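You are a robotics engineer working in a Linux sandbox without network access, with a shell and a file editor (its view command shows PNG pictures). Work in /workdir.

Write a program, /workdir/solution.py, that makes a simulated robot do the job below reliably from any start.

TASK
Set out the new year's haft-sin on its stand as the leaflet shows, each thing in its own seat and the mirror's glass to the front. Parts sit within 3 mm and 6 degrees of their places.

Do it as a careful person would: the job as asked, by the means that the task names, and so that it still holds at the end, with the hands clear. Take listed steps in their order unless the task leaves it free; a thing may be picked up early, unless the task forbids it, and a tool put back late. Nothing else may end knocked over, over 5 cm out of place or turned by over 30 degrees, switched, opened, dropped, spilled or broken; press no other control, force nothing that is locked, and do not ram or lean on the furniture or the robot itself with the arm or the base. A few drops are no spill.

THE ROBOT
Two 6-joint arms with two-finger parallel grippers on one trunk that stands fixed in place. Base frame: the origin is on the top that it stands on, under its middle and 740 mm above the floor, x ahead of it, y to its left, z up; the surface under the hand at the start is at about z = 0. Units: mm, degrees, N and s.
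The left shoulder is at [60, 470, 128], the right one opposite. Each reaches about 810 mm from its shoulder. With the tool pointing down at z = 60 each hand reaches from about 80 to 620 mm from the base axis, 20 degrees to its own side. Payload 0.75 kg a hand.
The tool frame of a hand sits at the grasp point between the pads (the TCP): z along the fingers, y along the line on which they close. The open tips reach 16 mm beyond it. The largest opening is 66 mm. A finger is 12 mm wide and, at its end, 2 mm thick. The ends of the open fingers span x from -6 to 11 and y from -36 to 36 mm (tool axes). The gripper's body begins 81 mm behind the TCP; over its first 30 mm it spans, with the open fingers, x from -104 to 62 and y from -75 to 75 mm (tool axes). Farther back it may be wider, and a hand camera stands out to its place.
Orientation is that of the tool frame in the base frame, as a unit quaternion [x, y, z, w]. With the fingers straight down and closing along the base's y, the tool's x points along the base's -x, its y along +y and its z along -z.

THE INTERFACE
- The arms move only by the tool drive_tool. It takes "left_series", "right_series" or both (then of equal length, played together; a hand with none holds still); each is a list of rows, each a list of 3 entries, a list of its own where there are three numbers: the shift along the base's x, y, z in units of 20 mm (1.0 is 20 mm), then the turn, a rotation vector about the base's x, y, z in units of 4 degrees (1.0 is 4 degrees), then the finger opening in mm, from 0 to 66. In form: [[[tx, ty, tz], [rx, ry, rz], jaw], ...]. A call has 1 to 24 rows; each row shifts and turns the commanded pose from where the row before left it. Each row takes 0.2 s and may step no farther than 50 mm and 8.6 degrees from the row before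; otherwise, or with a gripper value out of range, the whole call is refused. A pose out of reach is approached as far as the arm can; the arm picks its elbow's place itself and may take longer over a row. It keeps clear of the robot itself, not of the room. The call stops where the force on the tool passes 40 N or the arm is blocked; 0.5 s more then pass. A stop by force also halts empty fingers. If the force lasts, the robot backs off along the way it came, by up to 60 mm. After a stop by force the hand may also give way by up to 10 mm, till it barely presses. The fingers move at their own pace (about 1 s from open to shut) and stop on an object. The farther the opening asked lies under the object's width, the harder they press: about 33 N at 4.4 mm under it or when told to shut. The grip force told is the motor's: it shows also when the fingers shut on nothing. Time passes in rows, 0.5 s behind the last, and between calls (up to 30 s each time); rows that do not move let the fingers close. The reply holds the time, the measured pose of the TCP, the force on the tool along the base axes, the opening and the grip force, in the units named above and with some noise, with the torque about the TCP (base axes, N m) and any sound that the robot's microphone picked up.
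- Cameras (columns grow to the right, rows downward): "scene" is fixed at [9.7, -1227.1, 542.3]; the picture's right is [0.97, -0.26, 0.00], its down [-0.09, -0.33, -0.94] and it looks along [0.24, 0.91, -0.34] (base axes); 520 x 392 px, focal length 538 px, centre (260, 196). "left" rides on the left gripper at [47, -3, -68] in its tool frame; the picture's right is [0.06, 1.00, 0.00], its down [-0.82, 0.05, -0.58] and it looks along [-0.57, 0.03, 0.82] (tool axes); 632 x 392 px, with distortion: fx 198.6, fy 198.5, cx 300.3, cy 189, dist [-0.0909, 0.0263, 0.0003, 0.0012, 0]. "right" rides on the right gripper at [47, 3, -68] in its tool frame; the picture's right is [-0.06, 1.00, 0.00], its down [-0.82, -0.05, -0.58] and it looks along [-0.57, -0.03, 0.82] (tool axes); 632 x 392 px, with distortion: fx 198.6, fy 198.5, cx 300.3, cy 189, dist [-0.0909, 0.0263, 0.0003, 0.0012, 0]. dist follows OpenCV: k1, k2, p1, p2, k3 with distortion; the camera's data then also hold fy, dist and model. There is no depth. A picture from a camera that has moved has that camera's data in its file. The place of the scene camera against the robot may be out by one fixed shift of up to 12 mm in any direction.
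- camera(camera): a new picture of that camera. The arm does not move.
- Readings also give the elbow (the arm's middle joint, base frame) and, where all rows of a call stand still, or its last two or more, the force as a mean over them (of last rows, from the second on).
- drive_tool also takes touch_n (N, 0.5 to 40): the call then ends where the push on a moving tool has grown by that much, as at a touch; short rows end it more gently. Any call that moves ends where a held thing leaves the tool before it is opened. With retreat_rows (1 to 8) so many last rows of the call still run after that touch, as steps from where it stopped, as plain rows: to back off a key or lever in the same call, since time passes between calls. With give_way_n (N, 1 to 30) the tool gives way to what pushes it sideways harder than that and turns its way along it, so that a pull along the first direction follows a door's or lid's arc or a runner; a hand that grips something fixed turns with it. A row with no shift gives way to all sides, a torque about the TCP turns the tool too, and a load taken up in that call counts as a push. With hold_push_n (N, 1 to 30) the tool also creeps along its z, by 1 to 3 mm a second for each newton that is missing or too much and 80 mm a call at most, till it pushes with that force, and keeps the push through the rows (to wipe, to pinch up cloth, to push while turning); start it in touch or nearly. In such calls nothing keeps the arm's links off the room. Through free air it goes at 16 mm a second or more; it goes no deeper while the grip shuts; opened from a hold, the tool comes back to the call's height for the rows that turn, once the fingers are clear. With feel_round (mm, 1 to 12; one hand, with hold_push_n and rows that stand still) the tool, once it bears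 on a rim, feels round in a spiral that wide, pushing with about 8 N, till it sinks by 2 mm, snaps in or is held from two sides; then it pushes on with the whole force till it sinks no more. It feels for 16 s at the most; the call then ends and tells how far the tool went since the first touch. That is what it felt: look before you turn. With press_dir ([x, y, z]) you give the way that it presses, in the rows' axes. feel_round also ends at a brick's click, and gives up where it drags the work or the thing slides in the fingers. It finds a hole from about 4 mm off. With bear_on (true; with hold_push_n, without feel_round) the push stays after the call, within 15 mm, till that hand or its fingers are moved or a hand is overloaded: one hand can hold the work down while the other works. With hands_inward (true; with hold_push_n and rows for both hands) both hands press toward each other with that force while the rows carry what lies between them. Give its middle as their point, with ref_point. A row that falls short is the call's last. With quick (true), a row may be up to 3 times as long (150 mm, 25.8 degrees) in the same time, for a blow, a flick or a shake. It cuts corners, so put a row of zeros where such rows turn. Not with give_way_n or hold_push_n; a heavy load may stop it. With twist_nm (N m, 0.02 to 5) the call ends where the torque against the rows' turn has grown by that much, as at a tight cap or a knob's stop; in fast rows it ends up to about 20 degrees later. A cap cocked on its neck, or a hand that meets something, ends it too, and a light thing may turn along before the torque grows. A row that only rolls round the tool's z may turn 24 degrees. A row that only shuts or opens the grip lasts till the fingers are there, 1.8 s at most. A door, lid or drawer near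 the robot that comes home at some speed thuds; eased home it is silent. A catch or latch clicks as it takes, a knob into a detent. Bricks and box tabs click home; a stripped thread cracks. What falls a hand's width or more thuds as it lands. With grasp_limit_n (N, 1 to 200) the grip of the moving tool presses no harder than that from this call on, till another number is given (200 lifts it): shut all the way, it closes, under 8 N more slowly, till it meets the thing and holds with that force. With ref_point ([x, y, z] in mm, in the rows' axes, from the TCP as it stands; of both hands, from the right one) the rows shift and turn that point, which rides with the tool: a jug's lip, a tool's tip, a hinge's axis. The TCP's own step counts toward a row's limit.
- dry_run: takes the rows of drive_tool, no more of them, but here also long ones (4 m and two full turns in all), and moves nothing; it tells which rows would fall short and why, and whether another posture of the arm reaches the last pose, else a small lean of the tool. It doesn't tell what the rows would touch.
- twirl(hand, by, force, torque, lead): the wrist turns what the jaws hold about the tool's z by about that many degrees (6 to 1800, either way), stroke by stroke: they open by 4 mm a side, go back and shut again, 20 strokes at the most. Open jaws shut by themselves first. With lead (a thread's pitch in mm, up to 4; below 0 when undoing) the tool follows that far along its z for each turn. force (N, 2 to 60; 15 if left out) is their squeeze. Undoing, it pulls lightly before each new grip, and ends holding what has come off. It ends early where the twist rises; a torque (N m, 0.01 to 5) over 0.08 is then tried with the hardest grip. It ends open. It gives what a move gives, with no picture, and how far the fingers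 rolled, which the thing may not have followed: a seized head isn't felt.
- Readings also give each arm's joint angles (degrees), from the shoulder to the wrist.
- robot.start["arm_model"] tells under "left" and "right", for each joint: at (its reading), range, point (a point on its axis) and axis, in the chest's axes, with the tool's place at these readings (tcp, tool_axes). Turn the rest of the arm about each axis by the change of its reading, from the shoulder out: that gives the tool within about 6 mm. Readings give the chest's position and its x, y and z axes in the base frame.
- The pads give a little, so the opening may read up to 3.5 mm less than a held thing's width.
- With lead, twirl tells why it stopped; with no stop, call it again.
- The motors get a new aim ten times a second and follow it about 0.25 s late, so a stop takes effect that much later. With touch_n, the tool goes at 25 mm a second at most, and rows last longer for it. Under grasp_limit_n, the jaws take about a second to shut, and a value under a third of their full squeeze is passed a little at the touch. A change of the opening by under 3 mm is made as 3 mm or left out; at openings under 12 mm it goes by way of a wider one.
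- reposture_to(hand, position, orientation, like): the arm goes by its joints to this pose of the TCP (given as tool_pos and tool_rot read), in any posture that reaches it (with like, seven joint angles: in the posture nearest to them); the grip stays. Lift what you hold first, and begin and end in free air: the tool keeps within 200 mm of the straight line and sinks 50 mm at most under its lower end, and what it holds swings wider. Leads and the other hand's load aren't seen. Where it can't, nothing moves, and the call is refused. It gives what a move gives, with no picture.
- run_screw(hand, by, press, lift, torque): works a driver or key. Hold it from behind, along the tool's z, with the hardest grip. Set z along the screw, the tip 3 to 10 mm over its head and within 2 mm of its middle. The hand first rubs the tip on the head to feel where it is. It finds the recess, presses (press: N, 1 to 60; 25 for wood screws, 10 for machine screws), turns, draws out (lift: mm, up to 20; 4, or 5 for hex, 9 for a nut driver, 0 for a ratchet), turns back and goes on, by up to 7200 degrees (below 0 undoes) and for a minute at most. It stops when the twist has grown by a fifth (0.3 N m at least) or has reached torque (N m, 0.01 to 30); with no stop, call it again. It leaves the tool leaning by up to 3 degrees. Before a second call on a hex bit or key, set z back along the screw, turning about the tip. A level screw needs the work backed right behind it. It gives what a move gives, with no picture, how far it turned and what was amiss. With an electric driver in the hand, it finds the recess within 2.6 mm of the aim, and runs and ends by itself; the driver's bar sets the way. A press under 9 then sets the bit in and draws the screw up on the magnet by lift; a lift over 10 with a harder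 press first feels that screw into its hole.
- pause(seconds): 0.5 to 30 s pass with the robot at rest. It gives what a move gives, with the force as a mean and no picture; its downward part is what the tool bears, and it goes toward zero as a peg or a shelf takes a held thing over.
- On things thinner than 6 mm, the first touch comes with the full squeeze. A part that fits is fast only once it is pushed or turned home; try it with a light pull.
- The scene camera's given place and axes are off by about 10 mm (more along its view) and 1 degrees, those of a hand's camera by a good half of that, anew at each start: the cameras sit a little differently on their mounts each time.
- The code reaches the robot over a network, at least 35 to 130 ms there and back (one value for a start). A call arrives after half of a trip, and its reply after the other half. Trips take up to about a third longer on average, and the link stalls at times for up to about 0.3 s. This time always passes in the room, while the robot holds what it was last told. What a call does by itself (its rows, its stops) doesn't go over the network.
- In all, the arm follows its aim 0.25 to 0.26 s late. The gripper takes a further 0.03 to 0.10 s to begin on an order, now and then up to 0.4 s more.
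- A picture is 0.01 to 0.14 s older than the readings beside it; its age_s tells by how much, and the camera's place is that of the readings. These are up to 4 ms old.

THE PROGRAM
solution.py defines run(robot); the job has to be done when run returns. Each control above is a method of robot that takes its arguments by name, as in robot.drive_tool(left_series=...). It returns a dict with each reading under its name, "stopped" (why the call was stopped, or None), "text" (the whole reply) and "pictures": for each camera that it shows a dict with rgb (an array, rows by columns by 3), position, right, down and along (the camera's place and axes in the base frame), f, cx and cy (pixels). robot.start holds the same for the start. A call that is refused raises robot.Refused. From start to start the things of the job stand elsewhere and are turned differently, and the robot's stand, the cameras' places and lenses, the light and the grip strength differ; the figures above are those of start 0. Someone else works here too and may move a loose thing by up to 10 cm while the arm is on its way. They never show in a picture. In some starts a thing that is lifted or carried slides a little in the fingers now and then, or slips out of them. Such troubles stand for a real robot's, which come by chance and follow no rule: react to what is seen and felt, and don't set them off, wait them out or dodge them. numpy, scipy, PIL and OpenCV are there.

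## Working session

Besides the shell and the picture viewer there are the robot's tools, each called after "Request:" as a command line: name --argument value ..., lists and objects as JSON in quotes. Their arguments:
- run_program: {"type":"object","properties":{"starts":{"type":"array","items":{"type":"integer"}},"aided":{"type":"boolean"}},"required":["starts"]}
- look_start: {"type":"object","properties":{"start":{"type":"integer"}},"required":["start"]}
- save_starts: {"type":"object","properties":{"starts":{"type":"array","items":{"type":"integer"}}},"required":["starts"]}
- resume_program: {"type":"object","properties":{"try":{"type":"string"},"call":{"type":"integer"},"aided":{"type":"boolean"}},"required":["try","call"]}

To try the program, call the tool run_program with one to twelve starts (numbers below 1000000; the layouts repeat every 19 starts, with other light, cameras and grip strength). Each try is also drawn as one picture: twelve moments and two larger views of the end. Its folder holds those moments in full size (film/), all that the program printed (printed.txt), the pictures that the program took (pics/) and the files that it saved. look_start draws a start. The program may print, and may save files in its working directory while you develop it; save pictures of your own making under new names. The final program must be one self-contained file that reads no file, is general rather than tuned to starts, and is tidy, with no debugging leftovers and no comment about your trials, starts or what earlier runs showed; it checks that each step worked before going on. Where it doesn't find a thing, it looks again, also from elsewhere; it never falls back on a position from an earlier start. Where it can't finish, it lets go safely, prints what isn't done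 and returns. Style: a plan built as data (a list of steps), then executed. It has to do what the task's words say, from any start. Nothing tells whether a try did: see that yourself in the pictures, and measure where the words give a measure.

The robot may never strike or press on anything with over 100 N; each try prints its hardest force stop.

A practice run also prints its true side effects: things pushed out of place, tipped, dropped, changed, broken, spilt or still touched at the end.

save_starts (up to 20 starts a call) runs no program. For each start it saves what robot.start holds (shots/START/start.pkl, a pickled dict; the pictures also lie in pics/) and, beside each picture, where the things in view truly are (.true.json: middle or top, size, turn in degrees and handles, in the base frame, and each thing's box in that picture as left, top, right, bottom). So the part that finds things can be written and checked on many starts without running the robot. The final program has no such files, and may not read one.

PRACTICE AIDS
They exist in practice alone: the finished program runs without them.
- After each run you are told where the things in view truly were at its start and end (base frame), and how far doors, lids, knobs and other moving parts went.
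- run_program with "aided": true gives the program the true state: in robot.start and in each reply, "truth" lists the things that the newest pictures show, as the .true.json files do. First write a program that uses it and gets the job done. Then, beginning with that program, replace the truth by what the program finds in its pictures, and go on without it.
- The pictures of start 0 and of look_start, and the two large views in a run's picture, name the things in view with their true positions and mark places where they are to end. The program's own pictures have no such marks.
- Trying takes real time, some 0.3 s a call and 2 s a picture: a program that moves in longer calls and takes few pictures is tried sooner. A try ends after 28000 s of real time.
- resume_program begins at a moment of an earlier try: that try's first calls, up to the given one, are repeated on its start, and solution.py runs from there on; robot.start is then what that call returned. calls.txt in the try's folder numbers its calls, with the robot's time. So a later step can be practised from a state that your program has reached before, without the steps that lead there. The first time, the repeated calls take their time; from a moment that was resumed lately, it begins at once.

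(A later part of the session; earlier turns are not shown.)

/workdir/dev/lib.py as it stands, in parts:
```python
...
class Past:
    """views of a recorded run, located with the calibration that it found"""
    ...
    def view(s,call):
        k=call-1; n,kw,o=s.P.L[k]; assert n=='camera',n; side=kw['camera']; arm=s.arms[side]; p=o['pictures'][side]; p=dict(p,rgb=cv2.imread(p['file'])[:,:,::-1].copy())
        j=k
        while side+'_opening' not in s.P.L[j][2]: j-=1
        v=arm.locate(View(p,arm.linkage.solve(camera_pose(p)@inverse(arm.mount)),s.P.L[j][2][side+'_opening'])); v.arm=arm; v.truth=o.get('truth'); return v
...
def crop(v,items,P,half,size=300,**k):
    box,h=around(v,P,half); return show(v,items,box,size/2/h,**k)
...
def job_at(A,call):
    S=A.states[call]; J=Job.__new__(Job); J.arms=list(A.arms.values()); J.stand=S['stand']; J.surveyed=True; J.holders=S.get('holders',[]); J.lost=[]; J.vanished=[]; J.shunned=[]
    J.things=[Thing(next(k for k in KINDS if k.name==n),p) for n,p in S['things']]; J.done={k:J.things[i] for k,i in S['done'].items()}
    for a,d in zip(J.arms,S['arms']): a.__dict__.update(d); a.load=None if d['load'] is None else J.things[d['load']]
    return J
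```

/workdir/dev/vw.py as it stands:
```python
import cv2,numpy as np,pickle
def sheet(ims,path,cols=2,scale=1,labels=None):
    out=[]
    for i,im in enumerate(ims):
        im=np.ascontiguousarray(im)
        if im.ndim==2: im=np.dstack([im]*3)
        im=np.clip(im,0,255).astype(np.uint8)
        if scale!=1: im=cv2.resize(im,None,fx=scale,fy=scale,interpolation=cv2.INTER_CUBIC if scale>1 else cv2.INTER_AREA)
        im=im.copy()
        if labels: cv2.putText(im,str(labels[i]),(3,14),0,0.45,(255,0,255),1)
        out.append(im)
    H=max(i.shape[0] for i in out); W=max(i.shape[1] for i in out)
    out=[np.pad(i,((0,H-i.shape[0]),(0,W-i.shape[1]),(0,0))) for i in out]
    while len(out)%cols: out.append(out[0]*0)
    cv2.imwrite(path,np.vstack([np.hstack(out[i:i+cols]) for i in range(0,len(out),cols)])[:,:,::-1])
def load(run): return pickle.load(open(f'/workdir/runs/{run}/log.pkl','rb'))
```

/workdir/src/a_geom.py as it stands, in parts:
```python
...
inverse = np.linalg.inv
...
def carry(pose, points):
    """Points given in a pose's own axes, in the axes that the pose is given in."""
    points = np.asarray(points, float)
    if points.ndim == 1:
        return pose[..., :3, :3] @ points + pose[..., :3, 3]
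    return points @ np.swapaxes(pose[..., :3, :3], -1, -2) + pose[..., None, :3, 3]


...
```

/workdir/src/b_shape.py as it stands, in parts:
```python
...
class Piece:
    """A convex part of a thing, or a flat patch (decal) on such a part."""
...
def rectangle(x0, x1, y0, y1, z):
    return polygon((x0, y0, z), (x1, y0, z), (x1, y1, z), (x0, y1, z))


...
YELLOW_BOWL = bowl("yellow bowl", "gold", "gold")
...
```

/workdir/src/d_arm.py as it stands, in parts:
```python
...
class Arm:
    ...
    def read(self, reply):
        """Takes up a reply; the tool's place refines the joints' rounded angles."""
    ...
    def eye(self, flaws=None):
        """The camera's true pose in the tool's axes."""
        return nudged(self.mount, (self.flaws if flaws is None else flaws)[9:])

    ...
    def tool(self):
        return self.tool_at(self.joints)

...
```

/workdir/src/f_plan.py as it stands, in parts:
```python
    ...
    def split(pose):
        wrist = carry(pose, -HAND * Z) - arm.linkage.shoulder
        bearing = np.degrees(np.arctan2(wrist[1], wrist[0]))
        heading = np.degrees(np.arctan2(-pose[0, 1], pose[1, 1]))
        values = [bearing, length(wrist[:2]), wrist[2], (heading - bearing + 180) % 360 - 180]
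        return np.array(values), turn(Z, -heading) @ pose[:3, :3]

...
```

```bash
cd /workdir; awk '/STEP apple/{f=1} f' runs/040_start1034/dbg.txt | grep -v "route\|line \|drift\|stance\|glide" | cut -c1-215 | head -22; echo; awk '/STEP yellow/{f=1} /STEP sumac/{f=0} f' runs/040_start1024/dbg.txt | grep -v "route\|line \|stance\|glide" | cut -c1-215 | head -70
```

```text
520/914 STEP apple True
520/914 choose apple left 0.00 direct True lean 0.00 [262.85  51.29  26.74] [0. 0. 1.]
524/927   watch apple 0.17 18 0.00 [11.12  5.97  0.37  0.23 -0.21  0.17] [178.53 156.56   1.32] T 122,213,-15 t74
524/927   hunt apple 95 0.92 35 126.59 [120.41 216.    21.35] [-0.25  0.54 -0.8 ] T 122,213,-15 t74
524/927 TROUBLE the apple isn't where it was
524/927 choose apple left 33.84 direct False lean 120.00 [121.16  16.84  21.89] [ 0.71 -0.71 -0.03]
527/943   hunt apple 142 0.85 76 160.10 [119.69 215.51  21.51] [-0.58  0.76  0.28] T 122,213,-15 t74
527/943   watch apple 0.83 74 160.90 [-0.09  0.05 -0.21 -0.02  0.36  0.3 ] [131.82 199.58  15.27] T 122,213,-15 t74
527/943 TROUBLE the apple lies otherwise than it seemed
527/943 choose apple left 11.53 direct False lean 50.00 [114.   2.   0.] [0. 0. 1.]
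529/950   hunt apple 149 0.86 78 169.60 [119.53 215.66  21.28] [-0.58  0.77  0.29] T 122,213,-15 t74
529/950   watch apple 0.86 79 170.18 [ 0.02  0.03 -0.13 -0.2   0.2   0.28] [131.7  199.67  15.12] T 122,213,-15 t74
531/954   watch apple 0.80 84 225.93 [ 0.12  0.13  0.61  0.08 -0.04  0.51] [132.02 199.95  15.71] T 122,213,-15 t74
533/958   shut 41.10 17.20
535/960   load 0.68 81 73/75 [-0.01  0.01 -0.03  0.15  0.09 -0.2 ] [ 3.68  0.01 12.64] T 121,212,23 t74
538/971   load 0.71 84 52/56 [ 0.08 -0.11 -0.52  0.05 -0.78 -0.04] [ 3.77 -0.09 12.12] T 113,2,19 t1
538/971   aim [ 2.23 -7.32] up 22.48 tilt 0.74 drop 0.00
540/973   load 0.80 96 54/55 [ 0.43 -0.04 -0.43  0.03  0.42 -0.04] [ 4.2  -0.13 11.69] T 115,0,3 t2
540/973   aim [-2.36 -1.11] up 7.19 tilt 1.10 drop 0.00
542/974   load 0.82 99 55/45 [-0.02  0.01  0.04  0.01  0.01 -0.02] [ 4.18 -0.12 11.73] T 114,0,4 t2
542/974   aim [-1.23 -1.96] up 7.84 tilt 0.74 drop 0.00
545/978   load 0.81 86 49/48 [-0.24  0.02  0.3   0.   -0.22  0.01] [ 3.94 -0.1  12.03] T 114,2,0 t1

477/826 STEP yellow bowl True
477/826 choose yellow bowl left 0.21 direct True lean 0.00 [260.77  49.9   15.2 ] [0. 0. 1.]
480/834   watch yellow bowl 0.97 277 0.69 [-0.22 -0.75  2.59 -0.3   0.24 -0.52] [121.67 320.75   2.01] T 122,318,0 t0
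482/836   watch yellow bowl 0.98 309 0.75 [ 0.04 -0.24  0.16 -0.05  0.03 -0.67] [121.69 320.49   2.17] T 122,318,0 t0
484/839   shut 55.80 25.70
485/842 TROUBLE left arm: the yellow bowl has slipped out
492/853   hunt yellow bowl 262 0.60 148 259.05 [130.09 345.68  21.96] [0.4  0.75 0.52] T 131,343,-10 t59
492/853   hunt yellow bowl 259 0.59 143 259.26 [130.09 345.64  22.07] [0.4  0.75 0.52] T 131,343,-10 t59
492/853 choose yellow bowl left 14.31 direct False lean 40.00 [158.  24.   0.] [0. 0. 1.]
495/870   hunt yellow bowl 383 0.90 223 364.00 [130.14 345.42  22.9 ] [0.41 0.75 0.52] T 131,343,-10 t59
495/870   hunt yellow bowl 382 0.89 221 364.20 [130.16 345.42  22.88] [0.4  0.75 0.52] T 131,343,-10 t59
495/870   watch yellow bowl 0.89 219 364.80 [-0.   -0.   -0.01 -0.27 -0.45 -0.34] [123.22 332.69  14.  ] T 131,343,-10 t59
497/876   watch yellow bowl 0.89 236 431.49 [-0.2  -0.07  0.1  -0.22 -0.98 -0.21] [123.19 332.6   13.99] T 131,343,-10 t59
499/881   shut 12.80 26.30
499/881 TROUBLE the yellow bowl wasn't gripped
505/894   hunt yellow bowl 220 0.69 151 191.32 [151.94 342.36  21.66] [0.41 0.74 0.54] T 152,340,-20 t57
505/894   hunt yellow bowl 217 0.68 149 190.12 [151.93 342.4   21.55] [0.41 0.74 0.54] T 152,340,-20 t57
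505/894 choose yellow bowl left 12.47 direct False lean 50.00 [136.   2.   0.] [0. 0. 1.]
507/908   hunt yellow bowl 244 0.65 125 275.33 [149.91 343.75  18.26] [0.42 0.73 0.54] T 152,340,-20 t57
507/908   watch yellow bowl 0.65 122 275.33 [ 0.02  0.01 -0.   -0.2  -0.38 -0.18] [142.79 331.31   9.14] T 152,340,-20 t57
507/908   hunt yellow bowl 244 0.65 124 275.33 [149.92 343.76  18.23] [0.42 0.73 0.54] T 152,340,-20 t57
507/908   hunt yellow bowl 244 0.65 124 275.33 [149.92 343.76  18.23] [0.42 0.73 0.54] T 152,340,-20 t57
509/916   watch yellow bowl 0.65 134 335.58 [ 0.15 -0.09  2.06 -0.18  0.41 -0.02] [142.83 331.18  11.35] T 152,340,-20 t57
509/916   hunt yellow bowl 281 0.63 130 334.52 [150.07 343.49  20.83] [0.43 0.73 0.53] T 152,340,-20 t57
509/916   hunt yellow bowl 281 0.63 130 334.52 [150.07 343.49  20.83] [0.43 0.73 0.53] T 152,340,-20 t57
511/925   shut 11.40 25.90
511/925 TROUBLE the yellow bowl wasn't gripped
518/941   hunt yellow bowl 339 0.78 267 217.00 [175.78 329.88  23.54] [0.24 0.8  0.55] T 176,328,-16 t56
518/941   hunt yellow bowl 341 0.79 270 217.00 [175.83 329.88  23.58] [0.23 0.8  0.55] T 176,328,-16 t56
518/941   hunt yellow bowl 337 0.78 265 217.16 [175.84 329.87  23.55] [0.23 0.8  0.55] T 176,328,-16 t56
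518/941 choose yellow bowl left 9.36 direct False lean 30.00 [158. -20.   0.] [0. 0. 1.]
522/966   hunt yellow bowl 233 0.70 136 218.48 [175.11 330.23  21.69] [0.25 0.79 0.56] T 176,328,-16 t56
522/966   watch yellow bowl 0.69 133 218.08 [ 0.04 -0.05  0.12  0.03  0.36  0.33] [170.92 316.74  12.3 ] T 176,328,-16 t56
522/966   hunt yellow bowl 235 0.75 144 218.08 [175.05 330.3   21.19] [0.25 0.79 0.56] T 176,328,-16 t56
522/966   hunt yellow bowl 235 0.75 144 218.08 [175.05 330.3   21.19] [0.25 0.79 0.56] T 176,328,-16 t56
524/974   watch yellow bowl 0.82 179 289.39 [-0.06  0.01  0.27 -0.23  0.17  0.07] [170.84 316.68  12.68] T 176,328,-16 t56
528/985   shut 60.20 26.30
528/985 TROUBLE the yellow bowl wasn't gripped
535/1001   hunt yellow bowl 281 0.70 195 252.86 [172.77 331.25  22.47] [0.17 0.84 0.52] T 173,329,-18 t58
535/1001   hunt yellow bowl 281 0.71 194 253.11 [172.79 331.26  22.47] [0.17 0.84 0.52] T 173,329,-18 t58
535/1001 choose yellow bowl left 14.70 direct False lean 30.00 [158.  24.   0.] [0. 0. 1.]
538/1016   hunt yellow bowl 494 0.87 268 488.46 [172.58 331.15  22.41] [0.17 0.83 0.53] T 173,329,-18 t58
538/1016   hunt yellow bowl 494 0.87 269 488.15 [172.58 331.13  22.39] [0.17 0.83 0.53] T 173,329,-18 t58
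538/1016   watch yellow bowl 0.87 268 488.86 [ 0.   -0.01 -0.   -0.03 -0.18 -0.16] [169.69 317.04  13.37] T 173,329,-18 t58
541/1024   watch yellow bowl 0.98 316 545.69 [-0.07  0.1   0.35  0.06  0.    0.11] [169.66 317.14  13.7 ] T 173,329,-18 t58
545/1030   shut 53.40 26.00
547/1033   load 0.97 303 258/265 [-0.48 -0.09 -0.23 -0.   -0.05 -0.11] [ 5.3  -0.09 12.23] T 170,330,20 t58
550/1044   load 1.00 313 239/244 [ 0.2   0.08 -0.27 -0.08 -0.28 -0.07] [ 5.51 -0.01 11.96] T 159,23,20 t1
550/1044   aim [ 1.67 -6.94] up 21.78 tilt 0.74 drop 0.00
552/1045   load 1.00 313 241/244 [ 0.04  0.02 -0.05  0.01  0.09  0.02] [ 5.54  0.01 11.91] T 160,21,6 t2
552/1045   aim [ 0.1  -1.43] up 8.90 tilt 0.83 drop 0.00
555/1049   load 1.00 314 238/240 [ 0.   -0.02 -0.05  0.01 -0.07 -0.02] [ 5.55 -0.02 11.86] T 159,25,0 t0
555/1049   down 2.09 seen [0.89 2.85 2.13] tilt 0.73
558/1054 choose yellow bowl left 0.18 direct True lean 0.00 [260.77  49.9   15.2 ] [0. 0. 1.]
561/1060   watch yellow bowl 0.93 269 0.77 [-0.23  3.27  2.   -0.06  0.    0.73] [157.77  27.24   2.  ] T 159,25,0 t0
563/1062   watch yellow bowl 0.96 300 0.83 [-0.1  -0.1   0.12 -0.01 -0.03  1.23] [157.68  27.14   2.12] T 159,25,0 t0
566/1067   shut 55.80 26.40
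568/1070   load 0.91 269 236/236 [-1.04 -0.01 -0.52  0.15 -0.24 -0.  ] [ 4.08 -0.01 14.33] T 159,25,37 t0
570/1075   drift 0.55 235 [-1.37  0.18 -0.97 -0.54 -0.41 -0.15]
570/1075   load 0.91 268 222/223 [ 0.08 -0.01 -0.22 -0.15 -0.15 -0.08] [ 4.16 -0.02 14.1 ] T 261,48,45 t0
570/1075   aim [ 2.38 -4.51] up 27.44 tilt 0.82 drop 0.00
572/1077   drift 0.54 226 [-3.06  0.65  0.82 -0.17  0.04  0.38]
572/1077   load 0.93 272 236/236 [ 0.02 -0.02 -0.07  0.17 -0.07  0.02] [ 4.19 -0.04 14.03] T 262,47,26 t2
572/1077   aim [-2.36  0.45] up 6.44 tilt 1.61 drop 0.00
580/1085   drift 0.45 197 [-0.02  0.23 -1.37 -0.62 -0.72 -0.29]
580/1085   load 0.90 265 234/233 [ 0.01 -0.01 -0.02 -0.03  0.04 -0.02] [ 4.2  -0.05 14.01] T 259,47,28 t1
580/1085   aim [ 3.73 -0.12] up 9.07 tilt 1.36 drop 0.00
583/1090   caught 9.38
584/1098   felt stopped in row 3 (left hand): it sank and bears again, or is held from two sides; the commanded pose is now the measured one ['the left tool went since the first touch: [-6.3, 3.0, -7.5]']
585/1098   drift 0.42 153 [ 0.83 -1.91 -1.76 -0.49 -0.63 -0.34]
```

```bash
cd /workdir/dev; awk '$1+0>=492 && $1+0<=547' ../runs/040_start1024/dbg.txt | grep "stance\|glide\|shut\|route" | cut -c1-170; cat > t_y.py <<'EOF'
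from lib import *
A=Past('040_start1024'); ims=[]
for call in (495,497,507,509,522,524,538,541):
    v=A.view(call); J=job_at(A,call); t=[t for t in J.things if t.kind is YELLOW_BOWL][0]
    ims.append(crop(v,[(t.kind.shape,t.pose)],t.middle,60,330))
    g=inverse(v.tool)@t.pose; print(call,'tool z',v.tool[:3,2],'y',v.tool[:3,1],'axis in tool',g[:3,2],'hold in tool',carry(g,Z*27))
sheet(ims,'../v/a.png',4)
EOF
python t_y.py
```

```text
492/853   stance [5.25] [ 20.61  -0.69 144.47  28.33  74.39 -77.13]
492/853   route left 1.00 [22.74  6.77] [ 17. 339. 160.] [ 17. 339. 160.] [142. 351. 105.] [142. 351.  96.]
495/870   stance [5.1] [ 22.56  -5.22 146.16  27.57  71.92 -80.12]
496/876   glide [ 0.57 -0.05 -0.49 -0.16  0.12  0.21]
498/879   glide [-0.6  -0.37 -1.71 -0.19 -0.28  0.35]
499/881   shut 12.80 26.30
501/884   route left 9.48 [-38.7   50.92] [141. 351.  71.] [141. 351. 105.] [150. 314. 141.] [150. 314. 141.]
503/889   route left 21.89 [49.11 42.88] [150. 313. 139.] [150. 313. 139.] [ 24. 321. 158.] [ 24. 321. 158.]
505/894   stance [1.75] [ 30.41  -6.18 142.52  17.88  69.92 104.68]
505/894   route left 1.00 [42.87 13.47] [ 25. 320. 157.] [ 25. 320. 157.] [162. 353. 105.] [162. 353.  97.]
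507/908   stance [3.06] [ 30.68  -6.   143.19  17.72  68.95 103.61]
508/916   glide [ 0.05  0.48 -0.25  0.14  0.29  0.01]
510/923   glide [ 0.21  0.06  0.45  0.09 -0.18 -0.09]
511/925   shut 11.40 25.90
513/929   route left 9.49 [-33.81  50.92] [160. 355.  71.] [160. 355. 105.] [174. 314. 141.] [174. 314. 141.]
516/936   route left 8.93 [51.04 24.93] [174. 314. 141.] [174. 314. 141.] [197. 441. 158.] [197. 441. 158.]
518/941   stance [1.22] [ 11.89 -12.03 150.06  36.2   61.71  83.3 ]
518/941   route left 1.00 [24.89 16.54] [197. 440. 158.] [197. 440. 193.] [182. 346. 193.] [182. 346.  97.]
522/966   stance [1.2] [ 12.57 -11.61 149.89  35.62  61.43  83.1 ]
523/974   glide [ 0.33 -0.56  0.24  0.11 -0.18 -0.08]
525/976   glide [-3.23  0.98 -0.6   0.2   0.54 -0.19]
526/977   glide [-3.14  0.79 -0.61  0.19  0.6  -0.23]
527/979   glide [-3.08  0.69 -0.49  0.1   0.56 -0.4 ]
528/985   shut 60.20 26.30
530/988   route left 9.55 [-29.83  50.92] [178. 348.  71.] [178. 348. 105.] [201. 303. 141.] [201. 303. 141.]
533/996   route left 21.51 [49.08 37.51] [199. 304. 139.] [199. 304. 139.] [ 68. 315. 158.] [ 68. 315. 158.]
535/1001   stance [1.66] [ 10.56 -14.89 152.97  40.44  59.87 -99.31]
535/1001   route left 1.67 [37.48 17.67] [ 69. 315. 160.] [ 69. 315. 160.] [178. 342. 105.] [178. 342.  99.]
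538/1016   stance [1.58] [ 11.42 -14.69 152.5   39.64  59.99 -96.71]
539/1022   glide [ 1.85 -0.85 -0.08 -0.23  0.12  0.12]
540/1024   glide [ 1.14 -0.75  0.71 -0.28 -0.03  0.16]
542/1026   glide [-2.67  0.23 -0.56  0.03  0.66 -0.43]
543/1027   glide [-2.6   0.15 -0.06  0.1   0.62 -0.35]
544/1028   glide [-2.24  0.21  0.31  0.09  0.49 -0.34]
545/1030   shut 53.40 26.00
547/1033   stance [0.92] [ 85.46  42.39  66.65 -15.81  94.09 -41.62]
547/1033   route left 1.00 [21.32 12.32] [175. 341.  78.] [175. 341. 125.] [151.  16. 125.] [151.  16.  59.]
495 tool z [-0.64 -0.15 -0.75] y [ 0.76  0.04 -0.65] axis in tool [ 0.65 -0.   -0.76] hold in tool [ 7.38 40.94 56.61]
497 tool z [-0.64 -0.14 -0.75] y [ 0.76  0.05 -0.65] axis in tool [ 0.65  0.   -0.76] hold in tool [ 6.38 28.25 43.64]
507 tool z [-0.46  0.03 -0.89] y [-0.87  0.15  0.46] axis in tool [-0.77  0.01 -0.64] hold in tool [  1.27 -27.71  64.5 ]
509 tool z [-0.46  0.03 -0.89] y [-0.87  0.16  0.46] axis in tool [-0.77 -0.   -0.64] hold in tool [  1.57 -18.99  49.29]
522 tool z [-0.33 -0.38 -0.86] y [-0.94  0.06  0.33] axis in tool [-0.51  0.01 -0.86] hold in tool [-17.66 -20.68  62.75]
524 tool z [-0.34 -0.38 -0.86] y [-0.94  0.06  0.34] axis in tool [-0.5   0.   -0.87] hold in tool [-11.34 -13.94  47.78]
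538 tool z [-0.27 -0.45 -0.85] y [ 0.96 -0.02 -0.29] axis in tool [ 0.5  -0.   -0.86] hold in tool [28.77 19.95 61.98]
541 tool z [-0.27 -0.44 -0.86] y [ 0.96 -0.01 -0.29] axis in tool [ 0.5  -0.   -0.86] hold in tool [19.91 13.28 47.32]
```

View /workdir/v/a.png

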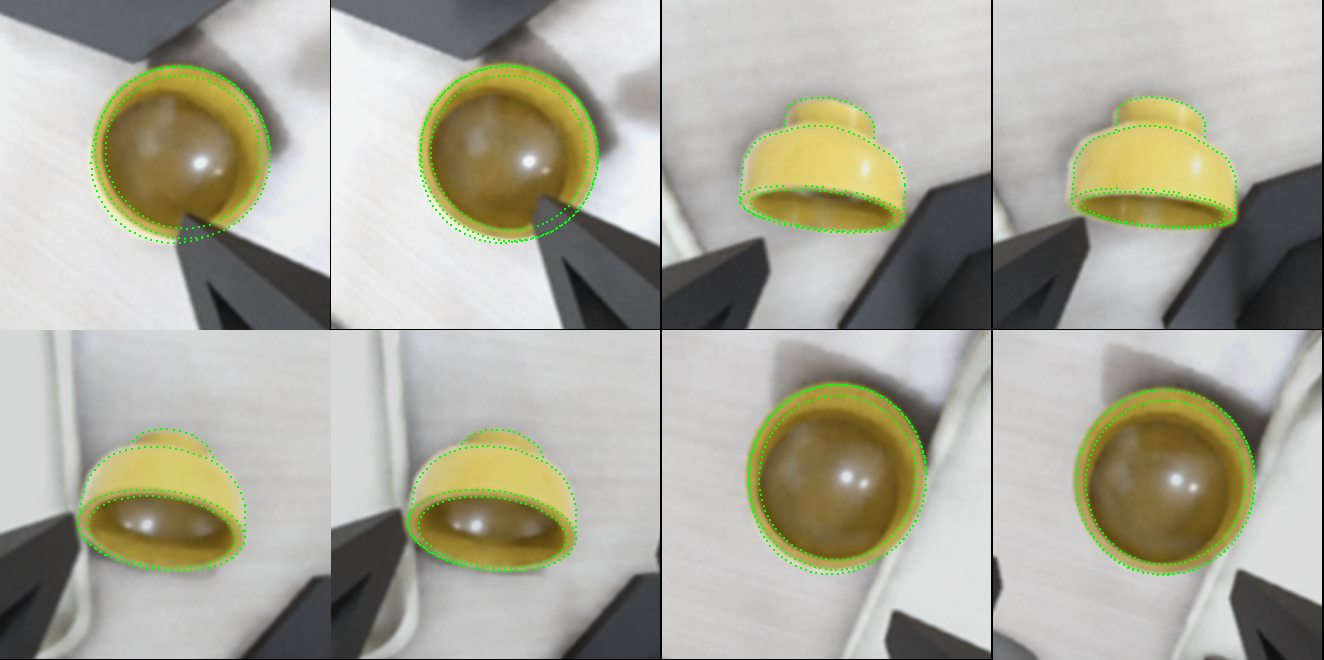

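```bash
cd /workdir; cat > dev/t_fruit.py <<'EOF'
import glob,re,numpy as np,sys
np.set_printoptions(precision=1,suppress=True,linewidth=200)
for name in ('apple','garlic'):
  R=[]
  for d in sorted(glob.glob('runs/*')):
    if int(d[5:8])<27: continue
    try: L=open(d+'/dbg.txt').read().splitlines()
    except: continue
    kind=None
    for i,l in enumerate(L):
        if m:=re.search(r'choose (.*?) (left|right) .*direct (\w+)',l): kind=m[1] if m[3]=='True' else None; side=m[2]
        if kind==name and (m:=re.search(r'  down (\S+) seen \[([^\]]*)\]',l)):
            c=[x for x in L[i+1:i+4] if '  check' in x]; p=[x for x in L[i-3:i] if '  load' in x]; a=[x for x in L[i-14:i] if ' aim' in x]
            if not c or ' T ' not in c[0] or ' T ' not in p[-1]: continue
            T=lambda x:np.array(re.search(r' T (\S+),(\S+),(\S+) t(\d+)',x).groups(),float)
            if T(c[0])[3]>20: continue
            seen=np.array(m[2].split(),float); after=np.array(re.search(r'\[([^\]]*)\]',c[0])[1].split(),float)[:3]
            R.append([*(after-seen)[:2],*(T(c[0])-T(p[-1]))[:2],*after[:2]])
            print(name,d[5:],side[0],'down',m[1],'seen',seen,'after',after,'T',T(p[-1]),T(c[0]),'drop',a[-1].split()[-1] if a else '')
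  R=np.array(R); print(name,'mean',R.mean(0),'sd',R.std(0))
EOF
python dev/t_fruit.py | cut -c1-170
```

```text
apple 027_start11 l down 0.32 seen [0.4 0.1 0.4] after [ 1.6 -0.8  0.4] T [264.  47.  28.   2.] [265.  47.  27.   0.] drop 2.97
apple 027_start2 l down -0.39 seen [-0.4  0.1 -0.9] after [-0.3  1.6  0.3] T [261.  49.  27.   1.] [261.  50.  27.   0.] drop 1.03
apple 027_start7 l down 0.43 seen [-0.  -0.4 -0.2] after [-0.1 -0.5  0.7] T [263.  49.  26.   1.] [263.  48.  27.   0.] drop 0.52
apple 028_start12 l down -0.36 seen [ 0.5 -0.  -0.5] after [ 0.1 -0.6  0.6] T [262.  48.  26.   0.] [262.  48.  27.   0.] drop 0.74
apple 028_start13 l down 0.16 seen [-0.1 -0.5  0.4] after [-0.5 -0.1  0.5] T [262.  48.  26.   2.] [261.  48.  27.   0.] drop 0.00
apple 028_start14 l down -1.23 seen [-0.8  0.1 -1.4] after [-1.5  0.8  0.5] T [261.  48.  27.   1.] [260.  48.  27.   0.] drop 2.00
apple 028_start15 l down 1.25 seen [ 0.6 -0.2  1.3] after [-1.1 -0.3  0.4] T [262.  47.  31.   1.] [261.  49.  27.   0.] drop 3.80
apple 031_start24 l down 1.06 seen [ 0.3 -0.8  0.6] after [-0.  -0.5  0.4] T [262. 147.  26.   1.] [262. 147.  27.   0.] drop 0.25
apple 031_start36 l down 1.25 seen [ 0.9 -0.3  1.4] after [-0.3  0.2  0.5] T [262.  47.  29.   1.] [262.  48.  27.   0.] drop 2.11
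apple 032_start35 l down -0.12 seen [ 0.6 -0.9  0.1] after [ 1.  -1.   0.6] T [263.  47.  28.   1.] [264.  47.  27.   0.] drop 2.48
apple 032_start38 l down -1.07 seen [-0.6 -0.2 -1. ] after [-0.8  0.3  0.3] T [261.  48.  27.   0.] [261.  48.  27.   0.] drop 2.46
apple 032_start39 l down 0.09 seen [-0.3  0.4  0.2] after [0.6 0.1 0.4] T [262. 148.  28.   1.] [262. 149.  27.   0.] drop 2.10
apple 032_start54 l down 1.33 seen [0.3 0.2 1.4] after [ 0.6 -0.8  0.7] T [262.  48.  29.   1.] [263.  48.  27.   0.] drop 1.86
apple 033_start54 l down 1.75 seen [ 0.5 -0.7  1.7] after [ 0.8 -2.1  0.6] T [263.  48.  29.   1.] [263.  47.  27.   0.] drop 1.79
apple 033_start54 l down 1.79 seen [-0.5  0.4  1.9] after [-0.8  0.3  0.5] T [262.  48.  28.   1.] [261.  49.  27.   0.] drop 1.17
apple 033_start54 l down 1.54 seen [ 0.4 -0.4  1.4] after [ 1.  -2.1  0.7] T [263.  48.  27.   1.] [263.  47.  27.   0.] drop 0.46
apple 033_start54 l down 0.43 seen [-0.   0.5  0.7] after [-0.6 -0.5  0.6] T [262.  48.  27.   0.] [261.  49.  27.   0.] drop 1.11
apple 034_start40 l down 0.23 seen [ 0.5 -0.6 -0.2] after [-0.3 -0.2  0.7] T [263.  46.  27.   0.] [263.  48.  27.   0.] drop 1.20
apple 034_start41 l down 1.14 seen [-0.5  0.   0.9] after [0.3 0.2 0.8] T [262.  48.  27.   0.] [263.  48.  27.   0.] drop 0.16
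apple 034_start42 l down -1.11 seen [ 0.1 -0.1 -1.1] after [-0.2 -0.1  0.6] T [262.  97.  27.   0.] [262.  97.  27.   0.] drop 2.32
apple 034_start44 l down -1.16 seen [ 0.6  1.1 -1.6] after [-0.2  0.4  0.6] T [262.  98.  26.   0.] [262.  98.  27.   0.] drop 1.64
apple 034_start46 l down 0.70 seen [ 0.1 -0.8  0.8] after [ 0.3 -1.6  0.6] T [262.  47.  28.   0.] [262.  47.  27.   0.] drop 1.05
apple 036_start60 l down -0.08 seen [ 1.3  0.1 -0.3] after [0.7 0.8 0.7] T [263.  48.  28.   1.] [262.  49.  27.   0.] drop 2.30
apple 036_start61 l down 1.36 seen [ 0.8 -0.6  1.2] after [-0.1 -0.3  0.5] T [262.  97.  27.   1.] [262.  97.  27.   0.] drop 0.21
apple 036_start63 l down -0.22 seen [-0.2 -0.6 -0.3] after [-0.1 -0.6  0.6] T [262.  98.  26.   0.] [262.  97.  27.   0.] drop 0.60
apple 036_start66 l down -0.70 seen [-0.5 -0.3 -0.9] after [ 0.4 -1.6  0.5] T [262.  -2.  27.   0.] [262.  -3.  27.   0.] drop 1.63
apple 040_start1002 l down -0.66 seen [-0.8  0.9 -0.7] after [0.2 2.  0.4] T [261.  49.  28.   1.] [262.  50.  27.   0.] drop 2.95
apple 040_start1008 l down -0.38 seen [-0.7 -0.2 -0.7] after [ 1.  -1.   0.5] T [261. 148.  29.   1.] [263. 148.  27.   0.] drop 3.73
apple 040_start1019 l down -0.01 seen [-0.4  1.1 -0.6] after [-0.1  2.6  0. ] T [262.  49.  26.   1.] [262.  51.  27.   0.] drop 0.33
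apple 040_start1019 l down -0.56 seen [-1.  -0.2 -0.3] after [-1.9  1.3  0.2] T [260.  48.  27.   1.] [260.  49.  27.   0.] drop 1.26
apple 040_start1024 l down 1.18 seen [-0.5  0.3 -0.8] after [2.1 0.5 0.2] T [262.  48.  26.   0.] [261.  47.  27.   0.] drop 1.15
apple 040_start1024 l down 0.88 seen [-0.4  0.6  0.8] after [2.9 1.6 0.1] T [262.  48.  26.   1.] [261.  49.  26.   0.] drop 0.02
apple 040_start1024 l down 0.06 seen [-0.3  0.1 -0.1] after [2.6 0.8 0.2] T [262.  48.  28.   0.] [261.  48.  27.   0.] drop 2.18
apple 040_start1024 l down 0.31 seen [-0.   0.2  0.7] after [0.2 0.3 0. ] T [259.  49.  26.   0.] [259.  49.  27.   0.] drop 0.00
apple 040_start1033 l down 0.76 seen [0.1 0.1 0.8] after [-0.1  0.5  0.5] T [262.  48.  29.   0.] [262.  49.  27.   0.] drop 3.37
apple 040_start1034 l down -0.30 seen [ 0.6 -0.1 -0.2] after [-0.2 -1.6  0.7] T [261.  48.  28.   0.] [262.  47.  27.   0.] drop 2.73
apple mean [ 0.2 -0.  -0.   0.2  0.2 -0.1] sd [1.1 0.8 0.7 0.9 1.  1.1]
garlic 027_start11 r down 0.66 seen [ 0.7 -0.7  0.8] after [0.3 0.4 0.1] T [ 264. -104.   36.    0.] [ 263. -104.   27.    0.] drop 8.34
garlic 027_start2 r down -1.59 seen [-0.6  1.  -1.9] after [ 0.6 -0.8 -0.2] T [ 262. -106.   35.    1.] [ 262. -106.   27.    0.] drop 10.27
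garlic 027_start7 r down 0.24 seen [-0.1  0.5  0.1] after [-0.3 -0.1 -0.1] T [ 262. -103.   33.    1.] [ 262. -103.   27.    0.] drop 6.98
garlic 028_start12 r down -0.43 seen [ 0.9  0.  -0.5] after [0.8 0.2 0.3] T [ 262. -104.   36.    0.] [ 262. -104.   27.    0.] drop 10.44
garlic 028_start13 r down 1.17 seen [0.7 1.2 1. ] after [0.9 0.9 0.4] T [ 263. -103.   34.    0.] [ 263. -103.   26.    1.] drop 7.51
garlic 028_start14 r down 0.90 seen [ 1.2 -0.7  0.7] after [ 1.4 -0.4  0. ] T [ 263. -103.   33.    1.] [ 263. -104.   26.    1.] drop 6.83
garlic 028_start15 r down 0.12 seen [1.2 0.6 0.3] after [0.5 1.  0.2] T [ 262. -103.   34.    0.] [ 262. -103.   27.    0.] drop 7.27
garlic 031_start24 r down 1.18 seen [ 0.8 -0.5  0.9] after [0.8 0.7 0.4] T [263.  -3.  34.   0.] [263.  -3.  27.   0.] drop 7.50
garlic 031_start35 r down 1.11 seen [ 0.  -0.2  1.1] after [ 0.4 -0.7 -0.1] T [ 262. -104.   34.    0.] [ 262. -105.   27.    0.] drop 6.95
garlic 031_start36 r down 1.91 seen [ 0.5 -0.8  1.4] after [ 0.7 -0.2 -0.2] T [ 263. -104.   35.    1.] [ 262. -104.   27.    0.] drop 6.71
garlic 032_start35 r down 0.91 seen [1.  0.  0.4] after [0.5 0.2 0. ] T [ 263. -103.   33.    0.] [ 263. -103.   27.    0.] drop 6.19
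garlic 032_start38 r down -0.09 seen [-0.7 -0.4 -0.1] after [-0.3 -0.7  0.2] T [ 261. -105.   34.    1.] [ 262. -105.   27.    0.] drop 7.73
garlic 032_start39 r down 0.20 seen [-0.5 -0.9 -0.1] after [ 0.7 -1.3 -0. ] T [262.  -6.  34.   1.] [262.  -6.  27.   0.] drop 8.67
garlic 032_start54 r down -2.12 seen [ 1.3 -0.4 -4. ] after [-2.4 -0.2  0.3] T [ 262. -104.   32.    0.] [ 260. -104.   27.    0.] drop 7.56
garlic 033_start54 r down 1.06 seen [0.3 0.4 0.7] after [0.  1.3 0.7] T [ 263. -103.   28.    1.] [ 263. -102.   25.    3.] drop 0.63
garlic 033_start54 r down 1.11 seen [-0.2 -0.1  1.1] after [-0.5  0.9  0.7] T [ 263. -103.   28.    1.] [ 262. -103.   27.    0.] drop 1.77
garlic 033_start54 r down 0.19 seen [-0.1 -0.8  0. ] after [0.8 1.4 0.5] T [ 264. -103.   28.    0.] [ 264. -102.   26.    3.] drop 1.71
garlic 033_start54 r down 1.13 seen [ 0.6 -0.1  1.2] after [-0.1  0.8  0.4] T [ 262. -103.   28.    2.] [ 263. -103.   27.    0.] drop 1.17
garlic 034_start40 r down -0.32 seen [-0.7  0.5 -0.6] after [-0.5 -1.2  0.1] T [ 262. -105.   33.    1.] [ 261. -106.   27.    0.] drop 7.57
garlic 034_start41 r down 0.36 seen [0.6 0.4 0.4] after [-0.2  0.5 -0. ] T [ 262. -104.   33.    1.] [ 261. -104.   27.    0.] drop 6.20
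garlic 034_start42 r down -0.35 seen [ 0.1  0.5 -0.1] after [0.2 1.  0. ] T [262. -54.  35.   0.] [262. -53.  27.   0.] drop 8.36
garlic 034_start44 r down 0.94 seen [ 0.9 -0.   0.7] after [0.4 0.5 0.3] T [263. -54.  35.   0.] [262. -54.  27.   0.] drop 8.22
garlic 034_start46 r down 0.82 seen [0.6 0.5 0.9] after [-0.8 -0.3 -0.2] T [ 262. -104.   34.    0.] [ 261. -104.   27.    0.] drop 6.80
garlic 036_start60 r down 0.65 seen [0.4 0.6 0.4] after [ 0.1  0.4 -0.1] T [ 262. -104.   34.    0.] [ 262. -104.   27.    0.] drop 7.50
garlic 036_start61 r down -0.25 seen [-0.6 -0.3 -0. ] after [0.8 0.5 0. ] T [262. -55.  32.   2.] [263. -54.  27.   0.] drop 6.38
garlic 036_start63 r down 1.03 seen [ 0.5 -1.1  0.7] after [1.1 0.4 0.1] T [263. -54.  37.   0.] [263. -54.  27.   0.] drop 8.60
garlic 036_start65 r down -0.09 seen [ 0.8 -0.  -0.4] after [ 0.5  0.7 -0.1] T [ 263. -103.   34.    0.] [ 263. -103.   27.    0.] drop 8.13
garlic 036_start66 r down 0.12 seen [-0.3 -0.6 -0.4] after [0.8 0.9 0.4] T [ 263. -154.   34.    0.] [ 264. -154.   26.    0.] drop 8.10
garlic 040_start1002 r down -0.43 seen [ 0.3 -0.1 -0.5] after [ 1.1 -0.4  0.2] T [ 262. -104.   32.    0.] [ 263. -105.   27.    0.] drop 6.75
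garlic 040_start1008 r down 0.80 seen [ 0.3 -0.6  1.1] after [0.5 0.5 0.2] T [262.  -3.  37.   1.] [262.  -4.  27.   0.] drop 10.85
garlic 040_start1019 r down 0.09 seen [1.1 0.3 0.1] after [-0.7  0.5 -0.1] T [ 261. -103.   32.    0.] [ 261. -103.   27.    0.] drop 6.06
garlic 040_start1024 r down 0.16 seen [ 0.4 -0.6  1.6] after [0.3 0.8 0. ] T [ 260. -103.   35.    0.] [ 260. -103.   27.    0.] drop 7.89
garlic 040_start1033 r down 0.25 seen [ 1.1 -0.4  0. ] after [ 0.9 -0.2  0.3] T [ 264. -103.   33.    0.] [ 263. -104.   27.    0.] drop 6.78
garlic 040_start1034 r down -0.26 seen [0.9 0.3 0.6] after [ 0.6  0.7 -0.1] T [ 262. -103.   36.    0.] [ 262. -103.   27.    0.] drop 8.52
garlic mean [-0.1  0.3 -0.1 -0.1  0.3  0.2] sd [0.9 0.8 0.7 0.5 0.7 0.7]
```

```bash
cd /workdir; grep "drift\|STEP\|TROUBLE\|felt\|caught\|calibrated" runs/040_start1024/dbg.txt | awk '/drift/{s=s" "$3; next} {if(s!="")print "    drift",s; s=""; print}' | cut -c1-220 | head -70; grep "  check" runs/040_start1024/dbg.txt | sed 's/ .* T / /' | head -20 | tr '\n' ';'
```

```text
78/122 calibrated [320.   936.81  -0.  ] [0.04 0.19 1.08] 
78/122 calibrated [334.52  11.76  -0.12] [0.31 0.92 2.  ] 
78/122 calibrated [334.52  11.76  -0.12] [0.31 0.92 2.  ] 
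78/122 calibrated [334.59  11.73  -0.13] [0.3  0.92 1.98] 
78/122 STEP blue egg False
113/207 STEP left candlestick True
    drift  0.94 0.96 0.97 0.95
134/239 STEP right candlestick True
    drift  0.84 0.81 0.80 0.82
180/320 STEP left candle True
    drift  0.97 0.99 0.98 0.97
203/361 STEP right candle True
    drift  0.86 0.85 0.86 0.86 0.87
234/409 STEP mirror True
    drift  0.82 0.96 0.78 0.92 0.78 0.95
271/465   caught 14.24
272/470   felt stopped in row 3 (right hand): it sank and bears again, or is held from two sides; the commanded pose is now the measured one ['the right tool went since the first touch: [-0.2, -1.1, -14.3]']
    drift  0.77 0.95 0.81 0.95
279/475 STEP oleaster bowl True
292/500 TROUBLE right arm: the oleaster bowl has slipped out
    drift  0.89 0.87 0.72 0.93
327/573 STEP sprout bowl True
    drift  1.00 1.00 0.99 0.98 0.98
355/621 STEP pudding bowl True
    drift  0.83 0.89 0.90 0.96 0.84
387/678 STEP blue egg True
    drift  0.92 0.88 0.88 0.93
406/709 STEP red egg True
    drift  0.92 0.91 0.89 0.91
427/746 STEP purple bowl True
    drift  0.87 0.82 0.79 0.88
449/781 STEP coin bowl True
    drift  0.95 0.94 0.92 0.94
477/826 STEP yellow bowl True
485/842 TROUBLE left arm: the yellow bowl has slipped out
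499/881 TROUBLE the yellow bowl wasn't gripped
511/925 TROUBLE the yellow bowl wasn't gripped
528/985 TROUBLE the yellow bowl wasn't gripped
    drift  0.55 0.54 0.45
583/1090   caught 9.38
584/1098   felt stopped in row 3 (left hand): it sank and bears again, or is held from two sides; the commanded pose is now the measured one ['the left tool went since the first touch: [-6.3, 3.0, -7.5]']
    drift  0.42 0.57
589/1102 STEP sumac bowl True
    drift  0.95 0.58 0.83
614/1140   caught 7.95
615/1143   felt stopped in row 3 (left hand): it sank and bears again, or is held from two sides; the commanded pose is now the measured one ['the left tool went since the first touch: [-0.4, 0.0, -6.7]']
    drift  0.54 0.87
620/1148 STEP garlic True
    drift  0.93 0.76 0.93 0.76 0.88
648/1191 STEP apple True
    drift  0.91 0.49 0.60 0.48 0.51 0.48 0.51 0.57 0.48 0.61 0.58 0.33 0.91 0.92 0.90
707/1271 TROUBLE the apple doesn't sit right
    drift  0.92 0.47 0.58 0.45 0.51 0.48 0.50 0.48 0.50 0.49 0.46 0.91 0.94 0.59
771/1347 TROUBLE the apple doesn't sit right
    drift  0.91 0.50 0.60 0.48 0.51 0.61 0.49 0.58 0.50 0.49 0.60 0.53 0.61 0.48 0.60
833/1418 TROUBLE the apple doesn't go into its seat
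    drift  0.93 0.37 0.49 0.36 0.91 0.36 0.47 0.33 0.94 0.92 0.91
922/1550 TROUBLE the apple doesn't sit right
    drift  0.88 0.69 0.72 0.79 0.83 0.80 0.65 0.74 0.70 0.68 0.88
962/1595 STEP review
134/239 412,131,33 t0;180/320 413,-112,33 t0;203/361 413,131,84 t0;234/409 413,-112,84 t0;279/475 412,10,27 t0;327/573 333,-65,15 t0;355/621 332,11,15 t0;387/678 333,87,15 t0;406/709 336,-132,28 t0;427/746 336,152,28 t0;449/781 261,-104,15 t0;477/826 262,-27,15 t0;589/1102 259,47,15 t0;620/1148 259,123,15 t0;648/1191 260,-103,27 t0;703/1265 261,47,27 t0;705/1268 261,47,27 t0;707/1271 261,47,27 t0;767/1340 261,49,26 t0;769/1343 261,49,26 t0;
```

```bash
cd /workdir; python - <<'EOF'
import json,glob
seen=set()
for f in glob.glob('shots/*/pics/*.true.json'):
    for t in json.load(open(f))['things']:
        if t['name'] not in seen:
            seen.add(t['name'])
            if any(k in t['name'] for k in ('tray','stand','cloth','table','holder')): print(f,t)
print(seen)
EOF
awk '$1+0>890' runs/040_start1019/dbg.txt | grep -v "route\|line \|drift\|stance\|glide\|cand\|check" | cut -c1-200 | head -30; awk '/STEP mirror/{f=1} /STEP oleas/{f=0} f' runs/040_start1019/dbg.txt | grep -v "route\|line \|drift\|stance\|glide" | cut -c1-200 | head -20
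```

```text
shots/1050/pics/000_scene.true.json {'name': 'haft-sin stand', 'centre': [336.0, 110.0, 24.0], 'size': [336.0, 216.0, 35.0], 'yaw': -90.0, 'tilt': 0, 'foot_top_z': [6.0, 41.0], 'box': [165, 193, 286, 261]}
shots/16/pics/000_scene.true.json {'name': 'cream tray', 'centre': [380.0, 10.0, 12.0], 'size': [760.0, 350.0, 24.0], 'yaw': -90.0, 'tilt': 0, 'foot_top_z': [0.0, 24.0], 'box': [0, 155, 300, 357]}
{'white sumac bowl', 'small yellow bowl', 'brass weight of 500 g', 'small red apple', 'green oleaster bowl', 'garlic bulb', 'red wooden egg', 'blue coin bowl', 'cream tray', 'teal sprout bowl', 'small purple bowl', 'red candle', 'pink pudding bowl', 'haft-sin stand', 'brass candlestick', 'blue wooden egg', 'arched mirror'}
893/1667   watch apple 0.17 15 0.00 [ 6.8   0.05  0.17 -0.06  0.06  0.15] [567.42 631.46   3.2 ] T 261,50,14 t36
893/1667 TROUBLE the apple isn't where it was
946/1773   found apple [442.8  118.71   2.49] 0.17
946/1773 TROUBLE no way
946/1773 STEP review
959/1807 STEP apple True
959/1807 TROUBLE no way
959/1807 STEP review
973/1848 STEP apple True
973/1848 TROUBLE no way
973/1848 STEP review
989/1900 end cpu 164.44
225/400 STEP mirror True
225/400 choose mirror right 7.06 direct True lean 30.00 [415.9   14.13  28.  ] [0. 0. 1.]
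227/406   watch mirror 0.91 213 0.10 [ 0.19 -0.01 -0.3  -0.11 -0.2   0.57] [ 510.31 -270.57    6.71] T 505,-275,6 t0
230/414   watch mirror 0.92 70 212.94 [ 0.41 -0.   -0.    0.15  0.17  0.43] [ 510.3  -270.21    6.71] T 505,-275,6 t0
232/416   watch mirror 0.78 85 285.66 [ 0.13 -0.   -0.    0.    0.03 -0.18] [ 510.37 -270.21    6.71] T 505,-275,6 t0
234/419   shut 11.50 21.70
235/422 TROUBLE right arm: the mirror has slipped out
242/435     cand mirror [ 510.05 -272.44    5.69] 0.62 0.52 1.00 282
242/435   found mirror [ 510.05 -272.44    5.69] 0.62
242/435 choose mirror right 7.07 direct True lean 30.00 [415.9   14.13  28.  ] [0. 0. 1.]
244/438   watch mirror 0.90 213 0.09 [-0.48  0.24  0.62  0.13 -0.1   0.03] [ 509.82 -271.89    6.31] T 505,-276,6 t0
247/446   watch mirror 0.91 80 220.25 [ 0.35 -0.   -0.    0.19  0.26  0.2 ] [ 509.54 -271.42    6.31] T 505,-276,6 t0
249/448   watch mirror 0.86 94 286.07 [ 0.28 -0.   -0.    0.   -0.12 -0.1 ] [ 510.11 -271.42    6.31] T 505,-276,6 t0
251/451   shut 11.50 21.90
257/465   load 0.87 211 174/182 [ 0.1   0.38 -0.53 -0.03  0.43 -0.47] [ 2.5   0.38 11.48] T 409,10,64 t0
257/465   aim [5.31 3.89] up 25.17 tilt 0.90 drop 0.00
266/476   load 0.86 198 165/171 [-0.   -0.01  0.12  0.13 -0.07 -0.05] [ 2.5   0.37 11.6 ] T 412,9,45 t1
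266/476   aim [1.18 1.39] up 7.57 tilt 0.68 drop 0.00
275/485   load 0.85 198 165/174 [ 0.12 -0.01 -0.22 -0.02 -0.19  0.04] [ 2.62  0.36 11.38] T 412,10,49 t1
275/485   aim [1.13 0.46] up 10.97 tilt 0.87 drop 0.00
```

```bash
cd /workdir/dev; cat > t_tray.py <<'EOF'
from lib import *
ims=[]
A=Past('040_start1024')
print([ (i+1) for i,(n,kw,o) in enumerate(A.P.L) if n=='camera' and 500<i<560])
for call in (503,516,518,533,535,547):
    try: v=A.view(call)
    except AssertionError: continue
    y0=A.stand[1,3]; sh=[Piece(rectangle(205,551,y0-380,y0+380,6),'any')]
    ims.append(crop(v,[(sh,np.eye(4))],(205,345,6),70,440))
sheet(ims,'../v/a.png',3)
EOF
python t_tray.py
```

```text
[503, 505, 507, 509, 516, 518, 522, 524, 533, 535, 538, 541, 547, 550, 552, 555]
```

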